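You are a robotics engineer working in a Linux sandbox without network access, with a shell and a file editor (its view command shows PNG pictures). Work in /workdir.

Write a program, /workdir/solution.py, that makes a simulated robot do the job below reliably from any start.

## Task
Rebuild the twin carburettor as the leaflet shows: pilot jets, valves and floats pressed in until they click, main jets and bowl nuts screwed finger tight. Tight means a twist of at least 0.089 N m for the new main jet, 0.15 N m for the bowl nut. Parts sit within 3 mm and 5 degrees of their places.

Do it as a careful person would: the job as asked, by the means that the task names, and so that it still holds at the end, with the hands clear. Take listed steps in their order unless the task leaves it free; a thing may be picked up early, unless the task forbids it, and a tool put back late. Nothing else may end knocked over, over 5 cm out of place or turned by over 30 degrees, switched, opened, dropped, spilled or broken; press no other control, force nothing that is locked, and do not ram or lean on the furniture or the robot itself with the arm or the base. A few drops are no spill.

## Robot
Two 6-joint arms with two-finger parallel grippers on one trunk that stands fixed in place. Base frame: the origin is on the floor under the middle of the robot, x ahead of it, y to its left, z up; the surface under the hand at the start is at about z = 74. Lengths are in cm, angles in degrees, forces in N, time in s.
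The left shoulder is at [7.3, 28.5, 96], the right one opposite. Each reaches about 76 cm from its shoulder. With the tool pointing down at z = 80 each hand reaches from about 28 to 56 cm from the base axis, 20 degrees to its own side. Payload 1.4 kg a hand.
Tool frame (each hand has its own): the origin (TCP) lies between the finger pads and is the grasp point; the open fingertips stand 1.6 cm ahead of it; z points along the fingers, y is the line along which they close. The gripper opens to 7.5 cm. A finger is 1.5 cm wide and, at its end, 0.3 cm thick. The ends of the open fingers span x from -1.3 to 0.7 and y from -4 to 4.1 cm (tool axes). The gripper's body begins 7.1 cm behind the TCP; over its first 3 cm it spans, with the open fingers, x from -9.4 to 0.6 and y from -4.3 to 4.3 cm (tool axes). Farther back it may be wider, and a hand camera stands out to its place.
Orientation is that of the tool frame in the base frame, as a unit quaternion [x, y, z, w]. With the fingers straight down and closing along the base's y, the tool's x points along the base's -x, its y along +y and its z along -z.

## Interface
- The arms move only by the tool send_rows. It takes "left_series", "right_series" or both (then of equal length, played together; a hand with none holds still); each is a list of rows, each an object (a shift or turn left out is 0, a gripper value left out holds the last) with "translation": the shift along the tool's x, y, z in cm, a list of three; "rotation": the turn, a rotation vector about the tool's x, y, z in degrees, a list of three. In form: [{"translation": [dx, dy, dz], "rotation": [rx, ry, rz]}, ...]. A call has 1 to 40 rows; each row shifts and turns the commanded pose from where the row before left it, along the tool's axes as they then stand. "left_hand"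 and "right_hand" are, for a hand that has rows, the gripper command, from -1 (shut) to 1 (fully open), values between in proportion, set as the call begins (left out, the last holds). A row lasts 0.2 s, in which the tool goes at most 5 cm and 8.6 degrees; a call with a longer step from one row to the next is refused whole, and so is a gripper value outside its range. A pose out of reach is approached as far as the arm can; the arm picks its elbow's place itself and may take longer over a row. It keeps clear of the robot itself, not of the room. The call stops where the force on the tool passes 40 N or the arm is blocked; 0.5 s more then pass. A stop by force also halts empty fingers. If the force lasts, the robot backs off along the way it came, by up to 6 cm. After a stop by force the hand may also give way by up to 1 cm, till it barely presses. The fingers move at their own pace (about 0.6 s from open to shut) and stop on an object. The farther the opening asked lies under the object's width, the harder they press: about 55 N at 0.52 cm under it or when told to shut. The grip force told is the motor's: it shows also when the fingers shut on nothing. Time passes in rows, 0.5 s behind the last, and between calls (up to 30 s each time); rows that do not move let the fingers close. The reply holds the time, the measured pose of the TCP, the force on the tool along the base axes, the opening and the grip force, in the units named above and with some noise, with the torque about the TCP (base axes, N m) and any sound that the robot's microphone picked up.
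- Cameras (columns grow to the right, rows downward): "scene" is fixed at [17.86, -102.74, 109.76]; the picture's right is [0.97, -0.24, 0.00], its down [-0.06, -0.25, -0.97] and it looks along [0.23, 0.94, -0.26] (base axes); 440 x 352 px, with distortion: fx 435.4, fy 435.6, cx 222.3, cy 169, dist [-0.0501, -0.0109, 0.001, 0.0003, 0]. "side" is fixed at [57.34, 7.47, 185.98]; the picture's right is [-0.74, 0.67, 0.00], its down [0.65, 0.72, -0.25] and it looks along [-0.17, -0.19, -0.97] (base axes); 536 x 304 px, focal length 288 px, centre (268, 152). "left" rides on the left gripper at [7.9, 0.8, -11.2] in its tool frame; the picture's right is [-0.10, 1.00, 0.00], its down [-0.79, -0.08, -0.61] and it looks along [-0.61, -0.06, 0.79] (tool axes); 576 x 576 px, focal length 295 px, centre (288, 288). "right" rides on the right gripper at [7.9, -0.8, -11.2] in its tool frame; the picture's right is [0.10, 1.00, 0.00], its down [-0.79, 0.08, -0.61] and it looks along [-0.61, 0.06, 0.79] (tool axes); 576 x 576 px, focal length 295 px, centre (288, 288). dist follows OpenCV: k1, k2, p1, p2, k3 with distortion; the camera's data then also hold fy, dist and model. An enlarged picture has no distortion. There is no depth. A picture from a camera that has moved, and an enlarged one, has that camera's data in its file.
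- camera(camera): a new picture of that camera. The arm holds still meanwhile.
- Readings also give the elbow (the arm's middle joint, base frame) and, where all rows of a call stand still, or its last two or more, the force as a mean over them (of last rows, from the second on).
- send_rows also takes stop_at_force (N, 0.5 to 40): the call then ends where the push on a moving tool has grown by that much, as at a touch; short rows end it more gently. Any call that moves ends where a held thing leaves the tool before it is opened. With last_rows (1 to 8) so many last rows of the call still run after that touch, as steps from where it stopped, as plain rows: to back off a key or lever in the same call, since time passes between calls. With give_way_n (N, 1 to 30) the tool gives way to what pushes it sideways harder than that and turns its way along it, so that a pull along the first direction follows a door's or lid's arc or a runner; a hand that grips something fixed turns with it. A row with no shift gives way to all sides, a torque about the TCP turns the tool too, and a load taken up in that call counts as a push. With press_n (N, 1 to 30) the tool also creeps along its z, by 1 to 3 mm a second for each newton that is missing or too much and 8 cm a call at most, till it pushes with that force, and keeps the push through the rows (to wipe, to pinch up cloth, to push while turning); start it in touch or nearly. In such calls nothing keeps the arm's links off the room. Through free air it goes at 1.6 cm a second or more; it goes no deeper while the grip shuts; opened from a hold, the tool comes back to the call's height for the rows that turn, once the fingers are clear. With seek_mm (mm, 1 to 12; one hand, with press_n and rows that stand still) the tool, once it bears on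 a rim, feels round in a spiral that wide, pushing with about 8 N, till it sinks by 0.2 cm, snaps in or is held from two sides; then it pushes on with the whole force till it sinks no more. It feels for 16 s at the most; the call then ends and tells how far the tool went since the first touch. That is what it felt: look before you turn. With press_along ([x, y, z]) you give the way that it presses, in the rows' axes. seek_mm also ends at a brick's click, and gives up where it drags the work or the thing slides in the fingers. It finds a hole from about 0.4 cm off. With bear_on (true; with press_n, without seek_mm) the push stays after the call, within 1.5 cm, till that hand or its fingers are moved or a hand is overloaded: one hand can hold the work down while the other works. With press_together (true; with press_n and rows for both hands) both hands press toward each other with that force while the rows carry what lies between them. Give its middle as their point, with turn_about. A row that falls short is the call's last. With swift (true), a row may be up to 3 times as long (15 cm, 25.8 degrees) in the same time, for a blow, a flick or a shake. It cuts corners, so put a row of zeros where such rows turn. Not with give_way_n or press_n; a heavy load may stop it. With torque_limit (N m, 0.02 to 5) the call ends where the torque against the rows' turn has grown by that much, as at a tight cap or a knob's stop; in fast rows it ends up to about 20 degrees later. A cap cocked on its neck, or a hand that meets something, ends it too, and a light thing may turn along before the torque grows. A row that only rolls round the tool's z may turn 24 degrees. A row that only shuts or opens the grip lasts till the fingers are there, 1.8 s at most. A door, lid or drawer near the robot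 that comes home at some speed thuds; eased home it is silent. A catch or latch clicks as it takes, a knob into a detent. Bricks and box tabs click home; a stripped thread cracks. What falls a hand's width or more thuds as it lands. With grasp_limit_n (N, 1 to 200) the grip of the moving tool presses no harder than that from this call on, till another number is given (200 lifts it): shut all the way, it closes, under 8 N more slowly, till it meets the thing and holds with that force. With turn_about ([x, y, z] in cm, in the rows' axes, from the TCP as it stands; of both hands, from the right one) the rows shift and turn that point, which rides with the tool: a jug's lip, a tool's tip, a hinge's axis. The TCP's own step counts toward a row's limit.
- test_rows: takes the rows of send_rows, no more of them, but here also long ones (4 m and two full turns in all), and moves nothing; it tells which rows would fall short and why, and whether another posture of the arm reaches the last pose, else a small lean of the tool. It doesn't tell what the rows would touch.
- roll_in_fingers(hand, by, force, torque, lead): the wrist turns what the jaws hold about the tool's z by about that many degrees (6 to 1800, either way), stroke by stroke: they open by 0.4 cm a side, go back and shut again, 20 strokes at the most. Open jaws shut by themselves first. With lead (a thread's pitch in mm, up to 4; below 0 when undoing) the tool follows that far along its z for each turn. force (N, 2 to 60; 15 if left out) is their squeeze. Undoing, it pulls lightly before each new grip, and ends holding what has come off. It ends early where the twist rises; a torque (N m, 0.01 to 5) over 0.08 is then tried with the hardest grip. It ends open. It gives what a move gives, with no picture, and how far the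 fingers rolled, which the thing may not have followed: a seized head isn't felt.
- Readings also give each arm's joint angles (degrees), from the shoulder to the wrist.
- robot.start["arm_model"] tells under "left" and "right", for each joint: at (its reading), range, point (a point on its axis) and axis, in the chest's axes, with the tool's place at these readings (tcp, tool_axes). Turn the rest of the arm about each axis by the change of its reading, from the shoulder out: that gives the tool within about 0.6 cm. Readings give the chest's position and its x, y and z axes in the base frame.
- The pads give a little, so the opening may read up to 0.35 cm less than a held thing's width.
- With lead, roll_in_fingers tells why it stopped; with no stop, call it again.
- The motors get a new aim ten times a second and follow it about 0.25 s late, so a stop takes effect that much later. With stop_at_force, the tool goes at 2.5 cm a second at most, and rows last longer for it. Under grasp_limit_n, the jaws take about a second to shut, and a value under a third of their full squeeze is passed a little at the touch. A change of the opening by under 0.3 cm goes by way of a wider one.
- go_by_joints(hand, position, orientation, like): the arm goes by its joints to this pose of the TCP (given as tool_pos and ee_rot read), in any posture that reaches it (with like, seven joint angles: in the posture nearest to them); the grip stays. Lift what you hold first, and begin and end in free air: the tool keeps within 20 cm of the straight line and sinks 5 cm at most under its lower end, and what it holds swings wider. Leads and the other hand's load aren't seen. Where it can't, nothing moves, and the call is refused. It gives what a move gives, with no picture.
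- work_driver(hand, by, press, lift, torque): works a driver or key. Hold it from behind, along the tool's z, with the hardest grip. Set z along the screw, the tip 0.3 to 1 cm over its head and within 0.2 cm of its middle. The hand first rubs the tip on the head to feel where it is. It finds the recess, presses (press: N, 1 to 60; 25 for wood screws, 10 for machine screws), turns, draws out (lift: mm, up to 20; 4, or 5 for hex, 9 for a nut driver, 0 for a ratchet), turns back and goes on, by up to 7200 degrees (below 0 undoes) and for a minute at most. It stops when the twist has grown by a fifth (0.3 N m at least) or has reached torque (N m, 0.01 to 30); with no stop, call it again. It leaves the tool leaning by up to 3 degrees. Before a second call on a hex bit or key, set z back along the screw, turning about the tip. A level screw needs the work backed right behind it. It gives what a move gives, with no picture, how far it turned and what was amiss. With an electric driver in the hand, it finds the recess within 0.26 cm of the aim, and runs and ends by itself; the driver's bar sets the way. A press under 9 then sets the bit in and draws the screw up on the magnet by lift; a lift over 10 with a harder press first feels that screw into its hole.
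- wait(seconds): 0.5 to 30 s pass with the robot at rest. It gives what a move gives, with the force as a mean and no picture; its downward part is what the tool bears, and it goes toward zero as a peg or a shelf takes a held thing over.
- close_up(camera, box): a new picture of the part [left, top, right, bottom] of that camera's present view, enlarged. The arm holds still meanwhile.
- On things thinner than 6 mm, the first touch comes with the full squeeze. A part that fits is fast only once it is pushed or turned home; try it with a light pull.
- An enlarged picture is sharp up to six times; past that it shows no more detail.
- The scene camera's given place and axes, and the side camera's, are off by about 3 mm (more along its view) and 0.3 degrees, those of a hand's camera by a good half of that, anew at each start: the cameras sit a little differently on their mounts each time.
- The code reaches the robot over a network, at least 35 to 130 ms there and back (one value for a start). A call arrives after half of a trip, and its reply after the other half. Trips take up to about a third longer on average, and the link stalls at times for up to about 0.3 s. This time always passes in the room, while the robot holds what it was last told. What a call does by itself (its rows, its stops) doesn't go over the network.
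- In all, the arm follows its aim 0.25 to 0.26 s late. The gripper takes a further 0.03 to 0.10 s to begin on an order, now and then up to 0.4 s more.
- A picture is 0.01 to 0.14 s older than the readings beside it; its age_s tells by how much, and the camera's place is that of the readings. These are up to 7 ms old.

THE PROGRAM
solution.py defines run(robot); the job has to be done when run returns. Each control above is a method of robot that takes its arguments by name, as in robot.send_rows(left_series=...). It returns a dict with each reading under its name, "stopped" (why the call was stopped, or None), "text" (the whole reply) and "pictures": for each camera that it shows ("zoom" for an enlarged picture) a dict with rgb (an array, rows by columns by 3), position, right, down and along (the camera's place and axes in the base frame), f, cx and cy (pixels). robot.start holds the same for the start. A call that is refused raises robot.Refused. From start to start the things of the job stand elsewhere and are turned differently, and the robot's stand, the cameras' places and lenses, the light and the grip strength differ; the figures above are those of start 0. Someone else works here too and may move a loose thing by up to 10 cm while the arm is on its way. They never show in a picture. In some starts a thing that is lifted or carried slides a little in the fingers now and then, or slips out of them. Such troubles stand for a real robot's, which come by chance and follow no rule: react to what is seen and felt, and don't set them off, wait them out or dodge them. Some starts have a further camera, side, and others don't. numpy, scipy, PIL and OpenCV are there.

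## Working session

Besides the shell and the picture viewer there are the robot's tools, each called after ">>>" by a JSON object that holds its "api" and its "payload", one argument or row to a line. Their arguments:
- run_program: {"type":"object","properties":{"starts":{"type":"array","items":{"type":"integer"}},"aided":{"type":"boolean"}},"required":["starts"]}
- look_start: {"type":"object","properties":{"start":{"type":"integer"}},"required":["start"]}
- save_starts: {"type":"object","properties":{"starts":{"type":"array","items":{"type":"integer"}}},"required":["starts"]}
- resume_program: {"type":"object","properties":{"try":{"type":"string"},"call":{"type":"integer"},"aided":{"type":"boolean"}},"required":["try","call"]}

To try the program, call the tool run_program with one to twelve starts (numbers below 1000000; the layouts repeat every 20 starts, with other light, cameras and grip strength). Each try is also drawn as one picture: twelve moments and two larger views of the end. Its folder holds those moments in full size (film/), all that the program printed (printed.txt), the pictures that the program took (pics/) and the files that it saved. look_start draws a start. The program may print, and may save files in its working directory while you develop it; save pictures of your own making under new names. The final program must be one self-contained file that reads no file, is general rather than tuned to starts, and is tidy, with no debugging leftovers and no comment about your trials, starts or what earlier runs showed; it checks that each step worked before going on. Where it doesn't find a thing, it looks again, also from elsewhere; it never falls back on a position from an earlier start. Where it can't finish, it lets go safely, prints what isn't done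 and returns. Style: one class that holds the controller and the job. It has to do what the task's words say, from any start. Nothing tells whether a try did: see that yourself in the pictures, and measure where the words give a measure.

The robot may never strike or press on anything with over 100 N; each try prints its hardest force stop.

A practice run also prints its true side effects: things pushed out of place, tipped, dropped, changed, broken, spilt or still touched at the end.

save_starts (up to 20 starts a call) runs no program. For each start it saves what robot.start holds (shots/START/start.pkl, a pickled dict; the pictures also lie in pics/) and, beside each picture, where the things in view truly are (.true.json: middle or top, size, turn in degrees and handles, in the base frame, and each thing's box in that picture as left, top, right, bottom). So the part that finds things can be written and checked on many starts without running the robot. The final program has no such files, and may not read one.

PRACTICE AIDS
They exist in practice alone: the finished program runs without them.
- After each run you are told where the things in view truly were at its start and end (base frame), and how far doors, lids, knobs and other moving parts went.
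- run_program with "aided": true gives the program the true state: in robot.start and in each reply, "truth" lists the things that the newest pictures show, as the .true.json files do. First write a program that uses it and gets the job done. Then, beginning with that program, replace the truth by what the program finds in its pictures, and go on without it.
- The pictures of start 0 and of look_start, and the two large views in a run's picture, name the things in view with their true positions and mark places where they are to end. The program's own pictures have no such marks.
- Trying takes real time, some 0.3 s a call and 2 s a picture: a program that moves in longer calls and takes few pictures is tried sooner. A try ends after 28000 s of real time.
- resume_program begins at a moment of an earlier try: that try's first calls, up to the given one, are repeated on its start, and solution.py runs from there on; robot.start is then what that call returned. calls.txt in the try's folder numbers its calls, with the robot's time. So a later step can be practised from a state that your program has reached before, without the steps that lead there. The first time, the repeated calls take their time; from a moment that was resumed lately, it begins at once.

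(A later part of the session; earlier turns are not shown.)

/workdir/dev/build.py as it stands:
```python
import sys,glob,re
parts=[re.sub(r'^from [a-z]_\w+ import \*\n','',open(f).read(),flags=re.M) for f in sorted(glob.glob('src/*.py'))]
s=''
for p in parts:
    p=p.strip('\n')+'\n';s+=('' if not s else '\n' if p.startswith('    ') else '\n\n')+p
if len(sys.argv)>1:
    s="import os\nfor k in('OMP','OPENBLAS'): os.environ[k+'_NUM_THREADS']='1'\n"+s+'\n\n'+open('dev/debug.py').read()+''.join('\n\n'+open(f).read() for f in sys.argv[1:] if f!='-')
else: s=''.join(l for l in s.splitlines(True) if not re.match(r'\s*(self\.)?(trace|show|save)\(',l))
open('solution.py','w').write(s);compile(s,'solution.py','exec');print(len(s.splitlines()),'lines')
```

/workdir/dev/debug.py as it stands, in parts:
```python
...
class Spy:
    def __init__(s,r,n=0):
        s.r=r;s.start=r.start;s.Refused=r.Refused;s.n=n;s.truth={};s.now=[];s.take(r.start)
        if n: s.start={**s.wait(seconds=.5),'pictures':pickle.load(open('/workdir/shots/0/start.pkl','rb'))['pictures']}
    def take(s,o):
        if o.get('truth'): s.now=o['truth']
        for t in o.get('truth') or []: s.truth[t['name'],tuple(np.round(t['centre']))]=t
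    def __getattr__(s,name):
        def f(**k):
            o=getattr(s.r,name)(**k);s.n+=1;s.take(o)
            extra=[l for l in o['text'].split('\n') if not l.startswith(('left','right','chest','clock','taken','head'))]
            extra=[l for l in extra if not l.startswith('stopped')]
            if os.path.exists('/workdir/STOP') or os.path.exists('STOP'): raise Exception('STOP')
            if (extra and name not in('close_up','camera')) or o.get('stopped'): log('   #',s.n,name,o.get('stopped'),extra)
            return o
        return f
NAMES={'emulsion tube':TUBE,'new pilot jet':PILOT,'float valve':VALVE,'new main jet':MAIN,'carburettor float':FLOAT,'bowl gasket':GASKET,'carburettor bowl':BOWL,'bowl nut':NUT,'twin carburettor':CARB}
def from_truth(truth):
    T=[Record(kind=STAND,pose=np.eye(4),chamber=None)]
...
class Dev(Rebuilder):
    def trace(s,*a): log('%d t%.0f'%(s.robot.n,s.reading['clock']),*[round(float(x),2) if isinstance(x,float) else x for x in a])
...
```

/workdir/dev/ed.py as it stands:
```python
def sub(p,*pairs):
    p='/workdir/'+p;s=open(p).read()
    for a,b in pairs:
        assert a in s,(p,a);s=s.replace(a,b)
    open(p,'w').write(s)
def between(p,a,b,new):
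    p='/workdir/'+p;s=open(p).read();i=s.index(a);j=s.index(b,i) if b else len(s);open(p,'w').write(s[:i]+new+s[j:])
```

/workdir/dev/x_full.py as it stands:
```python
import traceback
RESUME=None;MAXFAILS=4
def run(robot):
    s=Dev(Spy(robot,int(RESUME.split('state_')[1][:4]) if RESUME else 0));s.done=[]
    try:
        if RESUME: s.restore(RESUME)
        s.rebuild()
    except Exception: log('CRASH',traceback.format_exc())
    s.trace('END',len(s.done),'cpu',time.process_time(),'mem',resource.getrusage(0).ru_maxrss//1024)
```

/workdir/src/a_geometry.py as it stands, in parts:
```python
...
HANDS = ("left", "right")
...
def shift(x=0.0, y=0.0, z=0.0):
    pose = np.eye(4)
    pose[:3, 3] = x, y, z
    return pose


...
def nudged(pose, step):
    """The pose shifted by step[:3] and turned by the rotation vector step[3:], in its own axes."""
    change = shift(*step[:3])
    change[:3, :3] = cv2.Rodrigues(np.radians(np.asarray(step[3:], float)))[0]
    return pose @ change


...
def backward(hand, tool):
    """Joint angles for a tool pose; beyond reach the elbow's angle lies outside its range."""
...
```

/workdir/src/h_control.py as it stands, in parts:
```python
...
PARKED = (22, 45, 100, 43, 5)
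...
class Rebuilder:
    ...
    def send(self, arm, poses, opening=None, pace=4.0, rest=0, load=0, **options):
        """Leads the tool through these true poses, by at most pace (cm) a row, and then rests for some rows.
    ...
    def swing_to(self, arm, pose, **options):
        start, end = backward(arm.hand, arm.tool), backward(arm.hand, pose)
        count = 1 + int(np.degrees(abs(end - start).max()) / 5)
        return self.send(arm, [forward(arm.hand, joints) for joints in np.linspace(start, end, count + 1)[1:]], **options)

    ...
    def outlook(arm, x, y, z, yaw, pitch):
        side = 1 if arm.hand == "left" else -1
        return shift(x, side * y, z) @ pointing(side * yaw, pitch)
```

```bash
cd /workdir && dev/lg 023 5 531 535; dev/lg 023 5 950 965; echo; dev/lg 023 1 183 219; echo; dev/lg 023 6 54 100
```

```text
531 t776 locate [-.03 -.13 .02] [1. .1 . ] share .66 len 69.0
531 t776 SEATED? True [-. -.04 -.02 .73 -.07 .08]
531 t776 DONE float 0 cpu 52 [([47.0, -4.3, 85.2], 0), ([39.6, -30.0, 76.0], 0)]
531 t776 ===== float 1 0
531 t776 PLAN [ 40.8 -29.6 76. ] up 1.00 [r 11/1.05>10/.24 c12 @[ 49.3 -14.9 84. ]]
534 t785 locate [-1.85 -.37 -.06] [-.9 -.6 .1] share .09 len 63.2
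534 t785 SETBACK the float is not where it was
950 t1352 locate [-.07 .04 -.15] [.3 . .7] share .76 len 31.1
950 t1352 SEATED? True [ . -.07 .14 -.19 -.32 96.51]
950 t1352 DONE bowl nut 0 cpu 79 [([46.7, -4.3, 87.7], 0)]
950 t1352 ===== bowl nut 1 0
950 t1352 PLAN [ 30.8 -19.3 75.9] up 1.00 [r 10/1.50>10/.26 c4 @[ 49.3 -14.8 85.7]]
952 t1357 locate [-.12 -.03 .08] [-.4 -.1 .9] share .76 len 37.3
958 t1362 locate [.02 . . ] [-.1 -.1 -.1] share .78 len 36.8
960 t1364 shut 1.6 27.5 [-.04 . 3.45]
961 t1365 bring 2.42 .27 [ 20. 45. -32. 67. 3. -17.]
 # 962 send_rows stopped in row 9 (right hand): the held thing left the tool; the commanded pose is now the measured one ['heard: thud']
962 t1368 SETBACK stopped in row 9 (right hand): the held thing left the tool; the commanded pose is now the measured one
 # 963 send_rows None ['heard: thud']
964 t1372 ===== bowl nut 1 1

183 t302 locate [-.03 .1 -.03] [.3 .3 . ] share .84 len 8.6
183 t302 SEATED? True [ -. . .03 .1 -.12 159.87]
183 t302 DONE pilot jet 1 cpu 37 [([46.3, 4.2, 85.3], 0), ([44.7, -6.7, 85.3], 0)]
183 t302 ===== float valve 0 0
183 t302 PLAN [30.6 5.6 74.9] up 1.00 [l 30/.99>30/.01 c9 @[49.1 3.1 84.1]]
186 t318 locate [ .18 -.21 .12] [-.3 -.4 -. ] share .71 len 18.4
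189 t321 locate [ .04 -. .02] [-.1 -.1 . ] share .68 len 18.7
191 t323 shut .86 28.6 [-.02 . 1.48]
192 t324 bring 3.72 .01 [-27. 47. -25. 53. -26. 58.]
194 t329 held [-. .1 .02] [-.1 . . ] share .63 len 15.4
195 t329 carb [-.13 .14 -.1 ] [-.1 .3 .1] share .66 len 232.6
199 t333 carb [.04 .03 .02] [ . -. .1] share .71 len 135.8
200 t334 hover [.01 .04] h .96 tilt .2 F [-2.7, 1.1, -.8] Tz -.04 op .86
201 t335 lower 0 [.03 .04] h .86 tilt .5 F [2.6, -.5, .4] Tz .03 op .86
202 t338 press 4 [ . -.03] h .44 tilt .1 F [-.23, .13, 4.42] Tz .01 op .86
203 t341 press 7 [-.03 -.04] h .24 tilt .0 F [.06, .59, 6.93] Tz .0 op .86
204 t343 press 10 [-.09 -.06] h .09 tilt .2 F [-.13, .24, 9.99] Tz .02 op .86
 # 205 send_rows None ['heard: snap']
205 t345 press 13 [-.15 -.11] h -.35 tilt .7 F [-1.32, .62, 11.22] Tz -.02 op .86
208 t352 rose [.06 .22 .18] 1.04
210 t357 rose [ .11 -.34 3.12] 1.04
211 t357 carb [.05 .11 .01] [-. -. .2] share .68 len 236.9
212 t357 locate [.02 .17 .36] [ 1.4 -.5 -. ] share .65 len 14.2
212 t357 SEATED? True [-.03 -.02 .32 1.08 -.21 9.6 ]
214 t358 carb [-.01 -.04 .01] [ . -. -.1] share .66 len 243.8
215 t358 locate [-.02 -. .05] [ .5 -.2 -. ] share .70 len 13.8
215 t358 SEATED? True [-.06 -.04 .36 1.59 -.36 9.65]
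217 t362 carb [-.02 -.14 . ] [-.1 . -.1] share .66 len 135.2
218 t362 locate [-.07 -.24 .01] [ .6 .4 -. ] share .66 len 7.2
218 t362 SEATED? True [ .03 -.07 .37 2.27 .08 9.78]
218 t362 SETBACK the float valve does not sit in its place

54 t97 FOUND ['emulsion tube'] [[40.2, 2.4, 74.6], [63.0, -4.2, 74.6], [61.8, -21.6, 75.4], [68.4, 18.6, 74.6], [61.5, 34.8, 74.6], [41.4, 53.4, 74.6], [35.4, 43.5, 74.6]
59 t143 INSPECT [40.2 2.4 74.6] 2 emulsion tube .65 [40.1 2. 74.3] [-.3 -.9 .1]; emulsion tube .43 [40.1 2. 74.2] [-.4 -.9 .1]; emulsion tube .29 [39.9 1.9 74.4] [-.2 -1.
59 t143 PLAN [40.1 2. 74.3] up .07 [r 51/-.08>-35/-.04 c22 @[56.3 -6. 84. ]]
61 t150 locate [.07 .51 .03] [.9 2.9 . ] share .50 len 10.7
64 t153 locate [.24 .27 .19] [ 1.2 -.4 . ] share .79 len 7.3
70 t158 shut 1.01 29.5 [.07 . 2.77]
71 t160 bring 6.84 -.0 [ 11. 59. -37. 59. 34. 106.]
73 t168 held [ .03 -.02 .7 ] [ 1.6 5.1 -.1] share .86 len 11.4
73 t168 bring 15.59 -.12 [ 12. 62. -44. 66. 29. 107.]
75 t169 held [. .01 .06] [ .1 .4 -. ] share .93 len 12.0
76 t169 carb [.06 .06 .05] [-.1 . . ] share .69 len 120.6
80 t172 carb [-.03 -.01 -.01] [ .2 .1 -. ] share .71 len 78.0
84 t176 hover [ . -.02] h 2.88 tilt .0 F [-4.1, -.1, -.8] Tz -.02 op 1.01
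85 t177 lower 0 [-.01 .07] h 2.62 tilt .2 F [.4, -.1, -.5] Tz -.01 op 1.01
86 t179 lower 0 [-.01 -.03] h 1.94 tilt .1 F [-.2, .9, .5] Tz -.01 op 1.01
87 t180 lower 0 [-.01 -.05] h 1.68 tilt .1 F [.2, -.2, -.4] Tz .04 op 1.01
88 t182 press 0 [-.05 -.05] h .72 tilt .4 F [-1.65, -.47, 1.17] Tz -.02 op 1.01
89 t185 press 3 [-.12 -.14] h .57 tilt .6 F [-1.13, -.54, 5.19] Tz -.04 op 1.01
92 t190 rose [ .05 -.05 2.73] 1.41
93 t190 carb [-. .11 .02] [-.1 -.1 .1] share .67 len 113.3
94 t190 locate [ .14 -. -.12] [ .3 -.3 -. ] share .68 len 13.7
94 t190 SEATED? True [-.09 .03 .57 -.23 .77 .31]
96 t196 carb [-.08 -.12 -.1 ] [ . -. -.1] share .71 len 132.8
97 t196 locate [ .12 -.2 .01] [-. -. -.] share .13 len 17.8
97 t196 SEATED? False [-.21 .09 .68 -.24 .8 .43]
99 t200 carb [ . -.12 -.04] [ .1 .1 -. ] share .69 len 146.4
100 t200 locate [-.02 -.03 .01] [ .1 .1 -. ] share .13 len 17.8
100 t200 SEATED? False [-.32 .08 .7 -.3 .68 .47]
100 t200 SETBACK the emulsion tube does not sit in its place
100 t200 ===== emulsion tube 0 1
```

```bash
cd /workdir && dev/ov 023 1:194,212,215,218 6:73,75,94,97
```

```text
(no output)
```

View /workdir/pics/m.jpg

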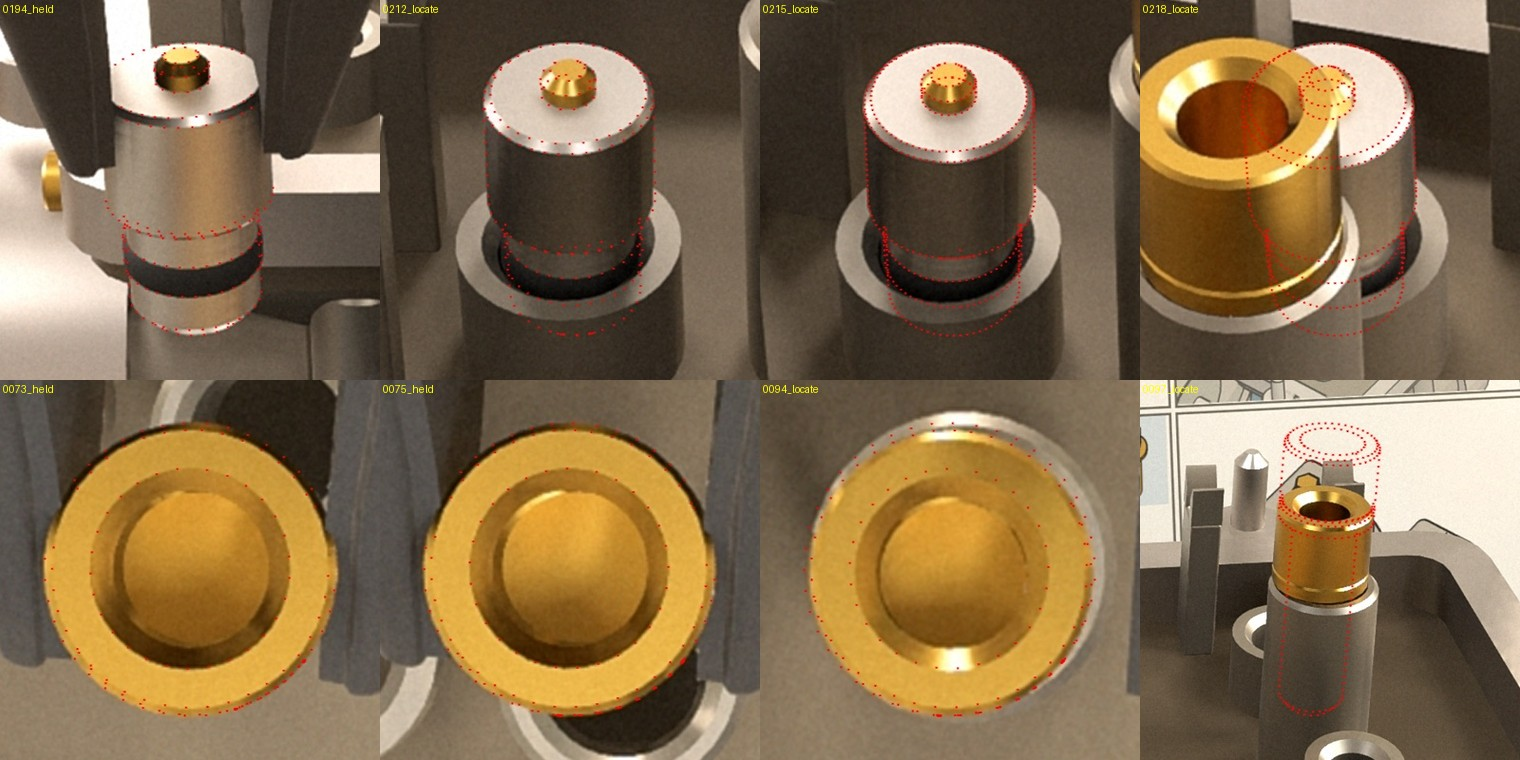

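```bash
cd /workdir && dev/lg 023 19 288 297; echo; dev/lg 023 19 680 690;echo; dev/lg 023 19 1105 1146; echo; dev/lg 023 2 180 232
```

```text
288 t493 locate [-.19 .12 .27] [ .2 -.6 -. ] share .77 len 12.9
288 t493 SEATED? True [ -.01 .01 .2 .06 -.81 -10.31]
288 t493 DONE float valve 0 cpu 87 [([44.7, 30.0, 74.5], 90), ([42.9, -8.7, 85.1], 1)]
288 t493 ===== float valve 1 0
288 t493 PLAN [44.1 30.6 74.4] up .04 [l 37/.06>35/.12 c15 @[49.1 32.1 74.5]] [l -35/.12>55/.05 c16 @[48.9 .7 84. ]]
291 t506 locate [.15 .13 .02] [-2.2 -5.1 . ] share .57 len 8.6
297 t511 locate [ .42 -.12 -.05] [ 6.2 1.9 -. ] share .38 len 8.8
297 t511 SETBACK the float valve is not where it was

683 t1150 shut .76 47.2 [.01 . 1.41]
 # 685 send_rows stopped in row 18 (right hand): the torque grew by the amount asked; the commanded pose is now the measured one []
686 t1158 tighten 85.03 .08 .76
687 t1159 tighten 88.03 .12 .76
 # 688 send_rows stopped in row 3 (right hand): the held thing left the tool; the commanded pose is now the measured one []
688 t1161 SETBACK stopped in row 3 (right hand): the held thing left the tool; the commanded pose is now the measured one
690 t1164 ===== main jet 1 1

1105 t1749 locate [.06 .04 .06] [ .2 .2 -.1] share .56 len 105.5
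1105 t1749 SEATED? True [-.03 .05 -.03 .71 .34 -.02]
1105 t1749 DONE bowl 1 cpu 179 [([51.0, -1.1, 86.7], 0), ([44.2, -9.8, 86.7], 0)]
1105 t1749 ===== bowl nut 0 0
1105 t1749 PLAN [ 47. -51.2 74.9] up .13 [r -22/.58>60/.15 c12 @[43.7 -9.4 85.7]]
1108 t1762 locate [-.06 .02 -.05] [ . 1.2 12.8] share .63 len 29.4
1115 t1768 locate [.11 . .02] [ .4 . 16.9] share .53 len 28.7
1121 t1774 shut 1.78 27.2 [.17 . 3.49]
1122 t1775 bring 7.56 .18 [ 19. 8. 44. -18. 28. -18.]
1124 t1782 held [ .03 .06 -.03] [-.7 .9 -1. ] share .48 len 38.8
1125 t1782 carb [-.12 .21 -.1 ] [-.3 .2 . ] share .62 len 206.0
1130 t1786 carb [ .05 -.04 .04] [ . -.2 .2] share .61 len 188.0
1131 t1787 hover [.04 .01] h 3.02 tilt .1 F [.1, -.8, -.1] Tz .03 op 1.72
1132 t1789 lower 0 [ .04 -.01] h 2.66 tilt .1 F [-.1, .2, .4] Tz .02 op 1.72
1133 t1790 lower 0 [ .05 -.05] h 2.14 tilt .2 F [1.8, .6, -.9] Tz .05 op 1.72
 # 1134 send_rows stopped in row 7 (right hand): the force on the tool passed its limit at 40 N (the readings are from after the stop); the commanded pose is now the meas
1134 t1792 SETBACK stopped in row 7 (right hand): the force on the tool passed its limit at 40 N (the readings are from after the stop); the commanded pose is now the mea
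 # 1135 send_rows None ['stops so far: 1, the hardest at 40 N']
 # 1136 send_rows None ['stops so far: 1, the hardest at 40 N']
 # 1137 send_rows None ['stops so far: 1, the hardest at 40 N']
 # 1138 send_rows None ['stops so far: 1, the hardest at 40 N']
 # 1139 send_rows None ['stops so far: 1, the hardest at 40 N']
 # 1140 send_rows None ['stops so far: 1, the hardest at 40 N']
 # 1141 send_rows None ['stops so far: 1, the hardest at 40 N']
 # 1142 send_rows None ['stops so far: 1, the hardest at 40 N']
1142 t1810 lower 0 [.01 .06] h .25 tilt .1 F [-.1, -.1, -.5] Tz -.02 op 1.62
 # 1143 send_rows None ['stops so far: 1, the hardest at 40 N']
1143 t1812 lower 0 [-.02 .02] h -.11 tilt .1 F [-.3, .3, -.3] Tz -.03 op 1.62
 # 1144 send_rows None ['stops so far: 1, the hardest at 40 N']
1144 t1813 lower 0 [-.09 .03] h -.14 tilt .4 F [-.8, .6, 1.3] Tz .0 op 1.62
 # 1145 send_rows None ['stops so far: 1, the hardest at 40 N']
1145 t1816 lower 1.7 [-.19 .03] h -.21 tilt 1.1 F [.0, .2, 5.0] Tz .02 op 1.62
 # 1146 send_rows None ['stops so far: 1, the hardest at 40 N']

180 t264 locate [-.11 .03 -.03] [.4 .5 . ] share .83 len 8.4
180 t264 SEATED? True [ . -.01 .03 -.26 -.34 -9.82]
180 t264 DONE pilot jet 1 cpu 35 [([47.7, -2.0, 85.3], 0), ([43.8, -12.3, 85.3], 0)]
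180 t264 ===== float valve 0 0
180 t264 PLAN [ 37. -47.3 74.9] up 1.00 [r 10/1.10>10/.08 c6 @[ 40.7 -12.3 84.1]]
182 t273 locate [-. .08 .04] [ .1 -.1 -. ] share .66 len 16.5
185 t275 locate [-.02 .01 -.01] [-. -.1 . ] share .65 len 16.7
187 t277 shut .86 27.2 [-.05 . 1.56]
188 t279 bring 2.64 .03 [ 28. 29. 2. 50. 5. -29.]
190 t283 held [.03 .05 .35] [ . -.4 -. ] share .68 len 11.7
190 t283 bring 3.09 -.04 [25. 30. 2. 52. -7. 48.]
192 t286 held [-.01 . .01] [-. -.1 -. ] share .70 len 11.7
193 t286 carb [ .05 -.02 .01] [ .1 .3 -.1] share .64 len 114.8
197 t289 carb [ .02 .06 -. ] [-. . .1] share .68 len 87.4
201 t292 hover [-. -.01] h 1.01 tilt .2 F [-.1, .0, -.5] Tz .03 op .86
202 t294 lower 0 [-.04 -.03] h .85 tilt .2 F [.0, -.4, .5] Tz .04 op .86
203 t296 press 4 [-.05 -. ] h .46 tilt .4 F [-1.08, -.84, 7.66] Tz -.02 op .86
204 t298 press 7 [-.06 -.02] h .38 tilt .4 F [-.5, -.01, 9.84] Tz -.03 op .86
205 t300 press 10 [-.07 -.04] h .33 tilt .3 F [-1.22, -.45, 12.96] Tz .0 op .86
206 t302 press 13 [-.06 -.04] h .27 tilt .2 F [-.92, -.14, 16.15] Tz -.04 op .86
207 t303 press 16 [-.03 -.08] h .22 tilt .4 F [-1.89, -.41, 18.66] Tz -.05 op .86
208 t305 press 19 [-.01 -.1 ] h .16 tilt .5 F [-1.97, -.59, 20.9] Tz .0 op .86
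209 t307 press 22 [-.02 -.11] h .11 tilt .6 F [-1.25, -.24, 24.01] Tz -.01 op .86
212 t311 held [-.01 . .01] [-.1 . -. ] share .68 len 11.7
215 t312 carb [ .01 -.03 -.01] [ . -. .] share .67 len 87.0
218 t315 hover [ .03 -.02] h 1.01 tilt .2 F [-.2, -.1, -.4] Tz -.01 op .86
219 t316 lower 0 [-.03 -.01] h .76 tilt .0 F [-.3, .0, 1.0] Tz .01 op .86
220 t319 press 4 [-.06 -.03] h .51 tilt .2 F [-.84, -.02, 6.51] Tz -.02 op .86
221 t320 press 7 [-.03 -.05] h .38 tilt .1 F [-.5, .2, 11.62] Tz -.03 op .86
222 t322 press 10 [-.02 -.08] h .34 tilt .2 F [-1.24, .12, 12.44] Tz -.03 op .86
223 t324 press 13 [-.02 -.11] h .29 tilt .3 F [-1.58, -.28, 16.04] Tz -.03 op .86
224 t326 press 16 [-. -.12] h .23 tilt .4 F [-.93, .06, 19.63] Tz -.01 op .86
225 t327 press 19 [ .01 -.16] h .18 tilt .4 F [-2.32, -.16, 21.0] Tz -.01 op .86
226 t329 press 22 [ .01 -.16] h .14 tilt .5 F [-1.97, -.09, 23.34] Tz -.06 op .86
229 t333 held [ .03 -.01 -.03] [.1 .1 . ] share .71 len 10.4
232 t335 carb [ .06 -.04 .06] [-.1 -.1 -.1] share .65 len 89.3
```

```bash
cd /workdir && dev/ov 023 2:190,197 19:291,297,1108,1115,1124,1130; dev/lg 023 2 398 412;  dev/lg 023 2 466 536 | grep -v "carb\|locate"; dev/lg 023 2 750 765
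```

```text
398 t560 held [. . .] [ . -.1 -. ] share .70 len 11.6
398 t560 SETBACK the float valve does not go in
405 t572 lower 0 [.06 .03] h .20 tilt .2 F [.0, -.1, .2] Tz -.02 op .86
406 t573 lower 0 [.09 .06] h .06 tilt .2 F [.2, .0, 2.9] Tz .02 op .86
407 t575 lower 1.7 [.08 .08] h .02 tilt .3 F [-.2, -.5, 6.0] Tz .03 op .86
410 t579 rose [-.2 -.22 2.14] 1.76
411 t579 locate [-.05 .01 .04] [-. .1 -. ] share .63 len 16.4
411 t579 ===== float valve 0 1
466 t674 FOUND [] []
466 t674 PLAN [35.7 4.6 74.9] up 1.00 [r 10/1.08>10/.08 c6 @[ 40.8 -12.3 84.1]]
481 t714 shut .86 27.4 [-.05 . 1.48]
482 t716 bring 2.71 .01 [ 28. 30. 2. 50. 5. -29.]
484 t718 held [-.05 -.09 -.05] [-.3 .1 -. ] share .67 len 12.8
492 t724 hover [. .02] h 1.03 tilt .1 F [-2.3, -1.1, .7] Tz -.02 op .86
493 t725 lower 0 [ .03 -.08] h .93 tilt .3 F [.0, -.2, -.1] Tz -.01 op .86
494 t727 lower 1.7 [ .03 -.07] h .63 tilt .1 F [-1.7, -.8, 3.0] Tz .01 op .86
495 t729 press 4 [ .02 -.07] h .41 tilt .3 F [.3, .44, 8.03] Tz .0 op .86
496 t730 press 7 [ .01 -.07] h .32 tilt .1 F [-.66, -.84, 9.45] Tz .0 op .86
 # 497 send_rows None ['heard: snap']
497 t732 press 10 [-.01 -.06] h -.12 tilt .2 F [-.07, -.34, 10.72] Tz .0 op .86
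500 t737 rose [-.13 .03 2.42] 1.09
502 t737 SEATED? True [-.04 .02 -.02 .14 .45 -9.71]
502 t737 DONE float valve 0 cpu 68 [([23.5, 22.7, 74.9], 0), ([40.6, -11.0, 84.8], 1)]
502 t737 ===== float valve 1 0
502 t737 PLAN [24.7 22. 74.8] up 1.00 [l 20/.54>20/.04 c7 @[44.8 -2.1 84.1]]
514 t755 shut .86 31.9 [.01 . 1.5 ]
515 t756 bring 2.93 .03 [-40. 47. -26. 50. 6. -17.]
517 t761 held [-.01 -.01 .03] [-1.5 .8 -. ] share .67 len 13.8
525 t767 hover [ .01 -.06] h .95 tilt .2 F [1.2, -.7, -.2] Tz .01 op .86
526 t768 lower 0 [-.03 -.03] h 1.08 tilt .2 F [1.4, -.2, .4] Tz -.01 op .86
527 t770 lower 1.7 [-.07 -.03] h .66 tilt .1 F [.4, -1.0, 3.2] Tz .02 op .86
528 t772 press 4 [-.07 -. ] h .47 tilt .1 F [-.8, .16, 5.3] Tz -.04 op .86
529 t775 press 7 [-.12 .01] h .31 tilt .3 F [-.89, -.06, 9.3] Tz .01 op .86
530 t777 press 10 [-.16 .02] h .08 tilt .4 F [-.07, -.46, 9.29] Tz -.01 op .86
 # 531 send_rows None ['heard: snap']
531 t779 press 13 [-.21 .04] h -.22 tilt .9 F [-1.11, .36, 12.25] Tz -.02 op .86
534 t785 rose [.03 .05 2.83] 1.05
536 t785 SEATED? True [ . .04 -.03 .16 .61 -89.54]
536 t785 DONE float valve 1 cpu 69 [([44.5, -.8, 84.8], 1), ([40.6, -11.0, 84.8], 1)]
536 t785 ===== main jet 0 0
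536 t785 PLAN [ 26.9 -29.7 77.5] up 1.00 [r -0/.13>0/.20 c7 @[ 42.4 -12.9 86.9]]
752 t1124 rose [.04 .02 2. ] 2.08
754 t1129 locate [-.01 -.2 .08] [ .1 -.3 .2] share .77 len 10.5
758 t1132 locate [-.06 .1 .04] [-. -.2 .2] share .76 len 10.5
762 t1136 shut .0 41.1 [-.02 . 1.56]
763 t1136 SETBACK the fingers missed the main jet
765 t1141 ===== main jet 1 1
```

View /workdir/pics/m.jpg

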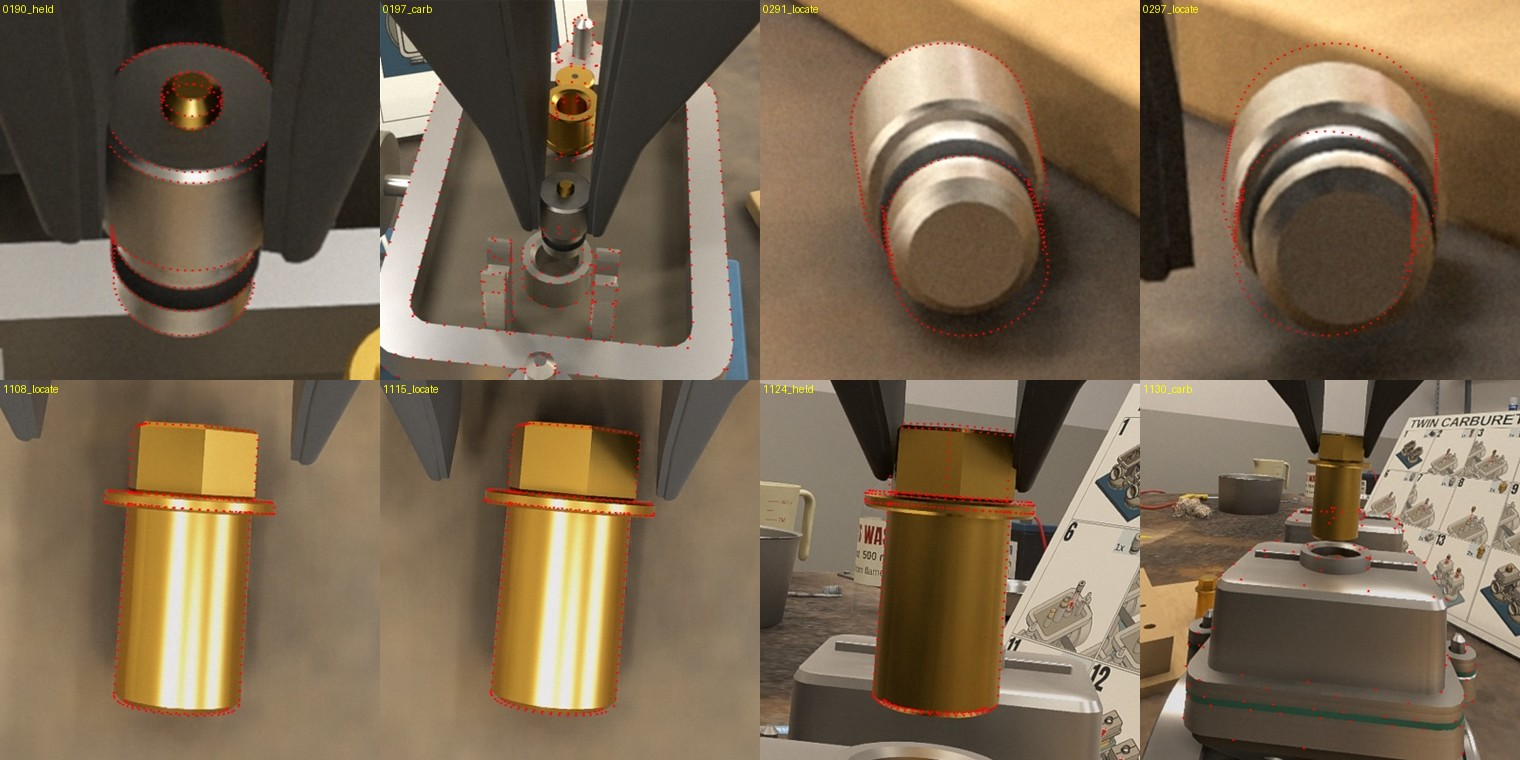

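```bash
cd /workdir && ls runs/023_start2 | head -20; grep -E "^ *(75[4-9]|76[0-3]) " runs/023_start2/calls.txt | cut -c1-250; grep -E "^ *(113[2-5]) " runs/023_start19/calls.txt | cut -c1-250; for s in 5 8 19 2; do grep " shut " runs/023_start$s/log.txt | awk '$5>38{printf "%s/%s ", $4,$NF}' | tr -d ']'; echo; done
```

```text
calls.txt
film
film.png
log.txt
pics
printed.txt
solution.py
state_0054_search.p
state_0091_emulsiontube0.p
state_0123_emulsiontube1.p
state_0152_pilotjet0.p
state_0180_pilotjet1.p
state_0466_search.p
state_0502_floatvalve0.p
state_0536_floatvalve1.p
state_0654_mainjet0.p
state_0819_search.p
state_0874_mainjet1.p
state_0903_float0.p
state_0935_float1.p
754 1129.5 s close_up
755 1130.5 s send_rows
756 1131.3 s send_rows
757 1132.0 s send_rows
758 1132.1 s close_up
759 1133.1 s send_rows
760 1133.8 s send_rows
761 1134.6 s send_rows
762 1135.5 s send_rows
763 1136.5 s send_rows
1132 1788.7 s send_rows
1133 1790.1 s send_rows
1134 1792.1 s send_rows
1135 1794.5 s send_rows
0.66/1.71 0.7/1.75 0.86/1.47 0.78/ 0.78/1.03 0.78/1.36 0.78/1.16 0.78/0.87 0.78/1.14 0.78/0.93 0.78/1.18 0.78/0.91 0.78/1.08 0.78/0.99 0.78/1.03 0.78/1.13 0.78/1.16 0.78/1.05 1.6/3.42 1.6/ 1.6/3.77 1.6/3.73 1.6/3.58 1.6/3.45 1.6/ 1.6/3.48 1.6/ 
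0.71/1.75 0.71/1.72 0.78/1.26 0.78/1.19 0.78/1.12 0.78/1.18 0.78/1.09 0.78/1.13 0.78/1.11 0.78/1.09 0.78/ 0.78/1.01 0.78/1.18 1.58/3.63 1.58/3.48 1.58/3.45 1.58/3.43 1.58/ 1.58/ 1.58/3.45 1.58/3.51 1.58/3.29 1.58/3.37 1.58/3.33 1.58/3.36 
0.69/1.85 0.63/0.11 0.82/1.43 0.79/1.15 0.79/1.06 0.79/1.07 0.79/1.21 0.79/1.03 0.79/1.08 0.79/1.14 0.79/ 0.79/ 0.79/0.96 0.79/1.41 0.79/1.08 0.79/1.18 0.79/0.89 0.79/1.16 0.76/1.41 0.79/1.12 1.62/3.29 1.58/3.38 1.58/3.48 1.58/3.53 1.58/ 1.58/3.34 1.58/3.41 1.58/3.38 1.58/3.52 1.58/3.7 1.58/ 1.58/3.42 1.58/3.41 1.58/3.93 1.58/3.15 
0.69/1.91 0.69/ 0.78/1.05 0.78/1.01 0.78/1.14 0.78/1.08 0.78/1.15 0.78/1.19 0.78/1.09 0.78/0.88 0.78/1.03 0.78/1.36 0.78/1.05 0.0/1.56 0.78/1.22 0.78/1.15 0.78/1.08 1.57/3.68 1.57/3.54 1.57/3.44 1.57/3.52 1.57/3.54 1.57/3.42 1.57/3.53 1.57/3.65 1.57/3.49 1.57/3.52 1.57/3.54 1.57/3.38 1.57/ 1.57/ 1.6/3.32 
```

```bash
cd /workdir && ls runs/007*; tail -40 runs/007_start0/solution.py; head -c 1500 runs/007_start0/log.txt 2>/dev/null
```

```text
calls.txt
film
film.png
fr.p
log.txt
pics
printed.txt
solution.py
    p=p+M@[7.4,0,0];P.append(p);M=M@rz(q[4]);A.append(M[:,2])
    P.append(p);M=M@rx(q[5]);A.append(M[:,0])
    p=p+M@[16.635,0,-4.4]
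    return (p,M@TOOL,np.array(P),np.array(A)) if full else (p,M@TOOL)
LIM=np.radians([[-148,148],[-88,118],[-74,85],[-88,88],[-88,88],[-118,118]])
def ik(h,p,M):
    W=p+M@[-4.4,0,-16.635]-BASE[h]
    q1=np.arctan2(W[1],W[0]);N=rz(-q1)@M@TOOL.T
    q5=np.arcsin(np.clip(N[1,0],-1,1));ph=np.arctan2(-N[2,0],N[0,0]);q6=np.arctan2(-N[1,2],N[1,1])
    r=np.hypot(W[0],W[1])-2-7.4*np.cos(ph);z=W[2]+7.4*np.sin(ph)
    L1,L2=26.4,np.hypot(24.5,6);c=(r*r+z*z-L1*L1-L2*L2)/(2*L1*L2)
    if abs(c)>1: return None
    e=np.arccos(c);q2=np.arctan2(r,z)-np.arctan2(L2*np.sin(e),L1+L2*np.cos(e));q3=e-np.arctan2(24.5,6)
    return np.array([q1,q2,q3,ph-q2-q3,q5,q6])
def margin(h,p,M):
    q=ik(h,np.array(p,float),M)
    return -99 if q is None else np.degrees(min((q-LIM[:,0]).min(),(LIM[:,1]-q).min()))
import os,builtins
if 'runs' in os.getcwd():
    LOG=open('log.txt','w')
    def print(*a): builtins.print(*a,file=LOG,flush=True)
def run(robot):
    x=X(robot)
    h='right'
    x.go('left',[22,38,99])
    L=[]
    def rec(tag):
        L.append((tag,x.cmd[h],{k:v for k,v in x.last.items() if k.startswith(h) or k=='clock' or k.startswith('chest')},time.time()))
    x.go(h,[44,-14,92],ori(10,5)); rec('arrive')
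    for i in range(8):
        x.last=robot.wait(seconds=.5); rec('wait')
    for i in range(6):
        x.go(h); rec('still')
    for ax in range(3):
        for s,n in((1,24),(-1,30)):
            for i in range(n):
                x.go(h,x.cmd[h][0]+np.eye(3)[ax]*s*0.03); rec(f'ax{ax}')
    for i in range(30):
        x.go(h,x.cmd[h][0]+[0,0,-.1]); rec('down')
    pickle.dump(L,open('fr.p','wb'))
left cmd [22. 38. 99.] err [-0.21  0.12 -0.2 ] rot [0.34 0.23 0.23] F [-1.0, -1.7, -1.1] T [0.06, -0.01, 0.04] op 7.51 0.1 None [-21.8, -12.1, 0.0, 113.5, 78.4, 90.2, -21.7]
right cmd [ 44. -14.  92.] err [-0.18  0.05  0.03] rot [-0.09  0.04 -0.12] F [2.2, 0.2, 1.4] T [-0.04, 0.03, -0.02] op 7.51 0.0 None [22.1, 37.7, 0.0, 67.3, 70.2, 91.1, 12.2]
right cmd [ 44. -14.  92.] err [-0.17  0.06 -0.01] rot [-0.09  0.04 -0.12] F [-0.4, 0.3, -0.2] T [-0.01, 0.02, 0.01] op 7.51 0.0 None [22.1, 37.7, 0.0, 67.3, 70.2, 91.1, 12.2]
right cmd [ 44. -14.  92.] err [-0.17  0.06 -0.01] rot [-0.09  0.04 -0.12] F [-0.8, -0.4, -0.6] T [0.02, 0.05, -0.01] op 7.51 0.1 None [22.1, 37.7, 0.0, 67.3, 70.2, 91.1, 12.2]
right cmd [ 44. -14.  92.] err [-0.17  0.06 -0.01] rot [-0.09  0.04 -0.12] F [0.0, 0.2, 0.0] T [0.02, 0.03, 0.0] op 7.51 0.1 None [22.1, 37.7, 0.0, 67.3, 70.2, 91.1, 12.2]
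right cmd [ 44. -14.  92.] err [-0.17  0.06 -0.01] rot [-0.09  0.04 -0.12] F [-0.2, -0.9, 1.3] T [-0.01, 0.03, 0.0] op 7.51 0.1 None [22.1, 37.7, 0.0, 67.3, 70.2, 91.1, 12.2]
right cmd [ 44. -14.  92.] err [-0.17  0.06 -0.01] rot [-0.09  0.04 -0.12] F [0.0, -0.2, 0.3] T [0.01, 0.03, 0.0] op 7.51 0.0 None [22.1, 37.7, 0.0, 67.3, 70.2, 91.1, 12.2]
right cmd [ 44. -14.  92.] err [-0.17  0.06 -0.01] rot [-0.09  0.04 -0.12] F [1.1, -0.2, 0.2] T [-0.01, 0.02, 0.0] op 7.51 0.0 None [22.1, 37.7, 0.0, 67.3, 70.2, 91.1, 12.2]
right cmd [ 44.03 -14.    92.  ] err [-0.17  0.02 -0.02] rot [-0.09  0.04 -0.24] F [-2.0, -1.5, -0.7] T 
```

```bash
cd /workdir && python - <<'E'
exec(open('dev/ed.py').read())
sub('dev/debug.py',("s.take(r.start)\n","s.take(r.start);s.cmd={};s.fr=[]\n"),
("            o=getattr(s.r,name)(**k);s.n+=1;s.take(o)\n","""            o=getattr(s.r,name)(**k);s.n+=1;s.take(o)
            for h in HANDS:
                if h+'_tool_pos' not in o: continue
                rd=lambda o:np.r_[np.c_[Rotation.from_quat(o[h+'_ee_rot']).as_matrix(),o[h+'_tool_pos']],[[0,0,0,1]]]
                c=s.cmd.get(h,rd(s.start))
                for row in k.get(h+'_series',[]): c=nudged(c,row['translation']+row['rotation'])
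                s.cmd[h]=rd(o) if o.get('stopped') and h+'_series' in k else c
                if h+'_series' in k: s.fr.append((s.n,h,np.degrees(backward(h,s.cmd[h])),np.degrees(backward(h,rd(o))),len(k[h+'_series']),o[h+'_contact_force'],getattr(s,'tag',None)))
"""))
sub('dev/x_full.py',("    s.trace('END'","    pickle.dump(s.robot.fr,open('fr.p','wb'))\n    s.trace('END'"))
E
cat > dev/x_fric.py <<'E'
def run(robot):
    s=Dev(Spy(robot));R=np.random.default_rng(1)
    for arm in s.arms.values(): s.swing_to(arm,s.outlook(arm,*PARKED))
    for arm in s.arms.values():
        for o in ((45,12,95,-20,10),(30,25,90,0,10),(52,8,96,20,35)):
            P=s.outlook(arm,*o);s.robot.tag='far';s.swing_to(arm,P,rest=2);at=np.zeros(3)
            for i in range(36):
                d=R.normal(size=3)*R.choice([.05,.12,.3,.6]);d-=.2*at;at+=d
                s.robot.tag='small';s.send(arm,[shift(*d)@arm.tool],pace=.6)
                if i%4==0: s.robot.tag='rest';s.send(arm,[],rest=1)
        s.robot.tag='far';s.swing_to(arm,s.outlook(arm,*PARKED))
    pickle.dump(s.robot.fr,open('fr.p','wb'))
E
python dev/build.py dev/x_fric.py
```

```text
1891 lines
```

>>> {"api": "run_program", "payload": {
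  "starts": [2,19,8],
  "aided": true
}}

```text
start 2: the program crashed; ended at 258 s after 280 calls; force stops 0; side effects: none; picture: runs/024_start2/film.png
truly, at the start (base frame, cm): twin carburettor middle [44.1, -6.5, 80.2], turned 69.0 degrees; emulsion tube middle [22.0, 18.2, 75.6], turned 144.0 degrees; bowl gasket middle [42.8, 14.0, 75.9], turned -90.0 degrees; carburettor bowl middle [30.4, 36.9, 75.7], turned -70.0 degrees; emulsion tube middle [34.4, -43.9, 75.6], turned 176.0 degrees; bowl gasket middle [42.8, -36.0, 75.9], turned -90.0 degrees; carburettor bowl middle [42.8, -26.0, 76.5], turned -90.0 degrees; new main jet middle [27.2, 21.2, 77.5], turned -90.0 degrees; new pilot jet middle [30.1, -4.0, 75.1], turned -13.0 degrees; float valve middle [23.5, 22.7, 74.9], turned -20.0 degrees; carburettor float middle [28.4, 3.2, 75.2], turned 36.0 degrees; bowl nut middle [30.9, 24.8, 76.7], turned 162.0 degrees; new main jet middle [27.2, -28.8, 77.5], turned -90.0 degrees; new pilot jet middle [29.7, -10.6, 75.1], turned 164.0 degrees; float valve middle [37.8, -46.1, 74.9], turned 123.0 degrees; carburettor float middle [33.0, -26.0, 76.0], turned -90.0 degrees
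truly, at the end (base frame, cm): twin carburettor middle [44.1, -6.5, 80.2], turned 69.0 degrees; emulsion tube middle [22.0, 18.2, 75.6], turned 144.0 degrees; bowl gasket middle [42.8, 14.0, 75.9], turned -90.0 degrees; carburettor bowl middle [30.4, 36.9, 75.7], turned -70.0 degrees; emulsion tube middle [34.4, -43.9, 75.6], turned 176.0 degrees; bowl gasket middle [42.8, -36.0, 75.9], turned -90.0 degrees; carburettor bowl middle [42.8, -26.0, 76.5], turned -90.0 degrees; new main jet middle [27.2, 21.2, 77.5], turned -90.0 degrees; new pilot jet middle [30.1, -4.0, 75.1], turned -13.0 degrees; float valve middle [23.5, 22.7, 74.9], turned -20.0 degrees; carburettor float middle [28.4, 3.2, 75.2], turned 36.0 degrees; bowl nut middle [30.9, 24.8, 76.7], turned 162.0 degrees; new main jet middle [27.2, -28.8, 77.5], turned -90.0 degrees; new pilot jet middle [29.7, -10.6, 75.1], turned 164.0 degrees; float valve middle [37.8, -46.1, 74.9], turned 123.0 degrees; carburettor float middle [33.0, -26.0, 76.0], turned -90.0 degrees
Traceback (most recent call last):
  File "solution.py", line 1891, in run
    pickle.dump(s.robot.fr,open('fr.p','wb'))
    ~~~~~~~~~~~^^^^^^^^^^^^^^^^^^^^^^^^^^^^^^
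AttributeError: Can't get local object 'Spy.__getattr__.<locals>.f'

start 19: the program crashed; ended at 278 s after 280 calls; force stops 0; side effects: none; picture: runs/024_start19/film.png
truly, at the start (base frame, cm): twin carburettor middle [47.7, -5.4, 80.2], turned 52.0 degrees; emulsion tube middle [49.0, 34.4, 75.6], turned -159.0 degrees; bowl gasket middle [57.8, 14.0, 75.9], turned -90.0 degrees; carburettor bowl middle [61.5, 29.8, 76.4], turned 153.0 degrees; emulsion tube middle [41.7, -18.9, 74.5], turned -157.0 degrees; bowl gasket middle [57.8, -36.0, 75.9], turned -90.0 degrees; carburettor bowl middle [48.2, -25.0, 76.5], turned 179.0 degrees; new main jet middle [42.2, 21.2, 77.5], turned -90.0 degrees; new pilot jet middle [51.0, 29.7, 74.8], turned -18.0 degrees; float valve middle [44.7, 30.0, 74.5], turned 62.0 degrees; carburettor float middle [48.1, 24.0, 76.0], turned -90.0 degrees; bowl nut middle [48.3, 18.1, 76.7], turned -139.0 degrees; new main jet middle [42.2, -28.8, 77.5], turned -90.0 degrees; new pilot jet middle [37.6, -35.2, 75.1], turned 154.0 degrees; float valve middle [54.0, -41.7, 74.9], turned 175.0 degrees; carburettor float middle [42.5, -48.2, 75.2], turned 88.0 degrees
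truly, at the end (base frame, cm): twin carburettor middle [47.7, -5.4, 80.2], turned 52.0 degrees; emulsion tube middle [49.0, 34.4, 75.6], turned -159.0 degrees; bowl gasket middle [57.8, 14.0, 75.9], turned -90.0 degrees; carburettor bowl middle [61.5, 29.8, 76.4], turned 153.0 degrees; bowl gasket middle [57.8, -36.0, 75.9], turned -90.0 degrees; carburettor bowl middle [48.2, -25.0, 76.5], turned 179.0 degrees; new main jet middle [42.2, 21.2, 77.5], turned -90.0 degrees; new pilot jet middle [51.0, 29.7, 74.8], turned -18.0 degrees; float valve middle [44.7, 30.0, 74.5], turned 62.0 degrees; carburettor float middle [48.1, 24.0, 76.0], turned -90.0 degrees; bowl nut middle [48.3, 18.1, 76.7], turned -139.0 degrees; new main jet middle [42.2, -28.8, 77.5], turned -90.0 degrees; new pilot jet middle [37.6, -35.2, 75.1], turned 154.0 degrees; float valve middle [54.0, -41.7, 74.9], turned 175.0 degrees; carburettor float middle [42.5, -48.2, 75.2], turned 88.0 degrees; bowl nut middle [47.3, -51.7, 75.1], turned 144.0 degrees
Traceback (most recent call last):
  File "solution.py", line 1891, in run
    pickle.dump(s.robot.fr,open('fr.p','wb'))
    ~~~~~~~~~~~^^^^^^^^^^^^^^^^^^^^^^^^^^^^^^
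AttributeError: Can't get local object 'Spy.__getattr__.<locals>.f'

start 8: the program crashed; ended at 272 s after 280 calls; force stops 0; side effects: none; picture: runs/024_start8/film.png
truly, at the start (base frame, cm): twin carburettor middle [44.9, -10.0, 80.2], turned -95.0 degrees; emulsion tube middle [21.4, 19.3, 75.6], turned -164.0 degrees; bowl gasket middle [42.8, 9.0, 75.9], turned -90.0 degrees; carburettor bowl middle [30.3, -6.8, 75.7], turned -150.0 degrees; emulsion tube middle [27.0, -49.8, 75.6], turned -24.0 degrees; bowl gasket middle [41.4, -40.8, 75.9], turned -87.0 degrees; carburettor bowl middle [42.2, -26.6, 76.5], turned 91.0 degrees; new main jet middle [27.2, 16.2, 77.5], turned -90.0 degrees; new pilot jet middle [30.5, 27.8, 75.1], turned -141.0 degrees; float valve middle [30.2, 10.9, 75.7], turned 38.0 degrees; carburettor float middle [45.3, 19.6, 76.0], turned 155.0 degrees; bowl nut middle [22.1, 5.3, 75.9], turned -56.0 degrees; new main jet middle [25.4, -34.4, 77.5], turned -87.0 degrees; new pilot jet middle [26.3, -15.6, 75.1], turned 104.0 degrees; float valve middle [30.1, -50.4, 74.5], turned -174.0 degrees; carburettor float middle [31.2, -31.3, 76.0], turned -87.0 degrees
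truly, at the end (base frame, cm): twin carburettor middle [44.9, -10.0, 80.2], turned -95.0 degrees; emulsion tube middle [21.4, 19.3, 75.6], turned -164.0 degrees; bowl gasket middle [42.8, 9.0, 75.9], turned -90.0 degrees; carburettor bowl middle [30.3, -6.8, 75.7], turned -150.0 degrees; emulsion tube middle [27.0, -49.8, 75.6], turned -24.0 degrees; bowl gasket middle [41.4, -40.8, 75.9], turned -87.0 degrees; carburettor bowl middle [42.2, -26.6, 76.5], turned 91.0 degrees; new main jet middle [27.2, 16.2, 77.5], turned -90.0 degrees; new pilot jet middle [30.5, 27.8, 75.1], turned -141.0 degrees; float valve middle [30.2, 10.9, 75.7], turned 38.0 degrees; carburettor float middle [45.3, 19.6, 76.0], turned 155.0 degrees; bowl nut middle [22.1, 5.3, 75.9], turned -56.0 degrees; new main jet middle [25.4, -34.4, 77.5], turned -87.0 degrees; new pilot jet middle [26.3, -15.6, 75.1], turned 104.0 degrees; float valve middle [30.1, -50.4, 74.5], turned -174.0 degrees; carburettor float middle [31.2, -31.3, 76.0], turned -87.0 degrees
Traceback (most recent call last):
  File "solution.py", line 1891, in run
    pickle.dump(s.robot.fr,open('fr.p','wb'))
    ~~~~~~~~~~~^^^^^^^^^^^^^^^^^^^^^^^^^^^^^^
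AttributeError: Can't get local object 'Spy.__getattr__.<locals>.f'
```

```bash
cd /workdir && sed -i 's/s.cmd={};s.fr=\[\]/s.cmd={};s.fr=[];s.tag=None/' dev/debug.py && python dev/build.py dev/x_fric.py
```

```text
1891 lines
```

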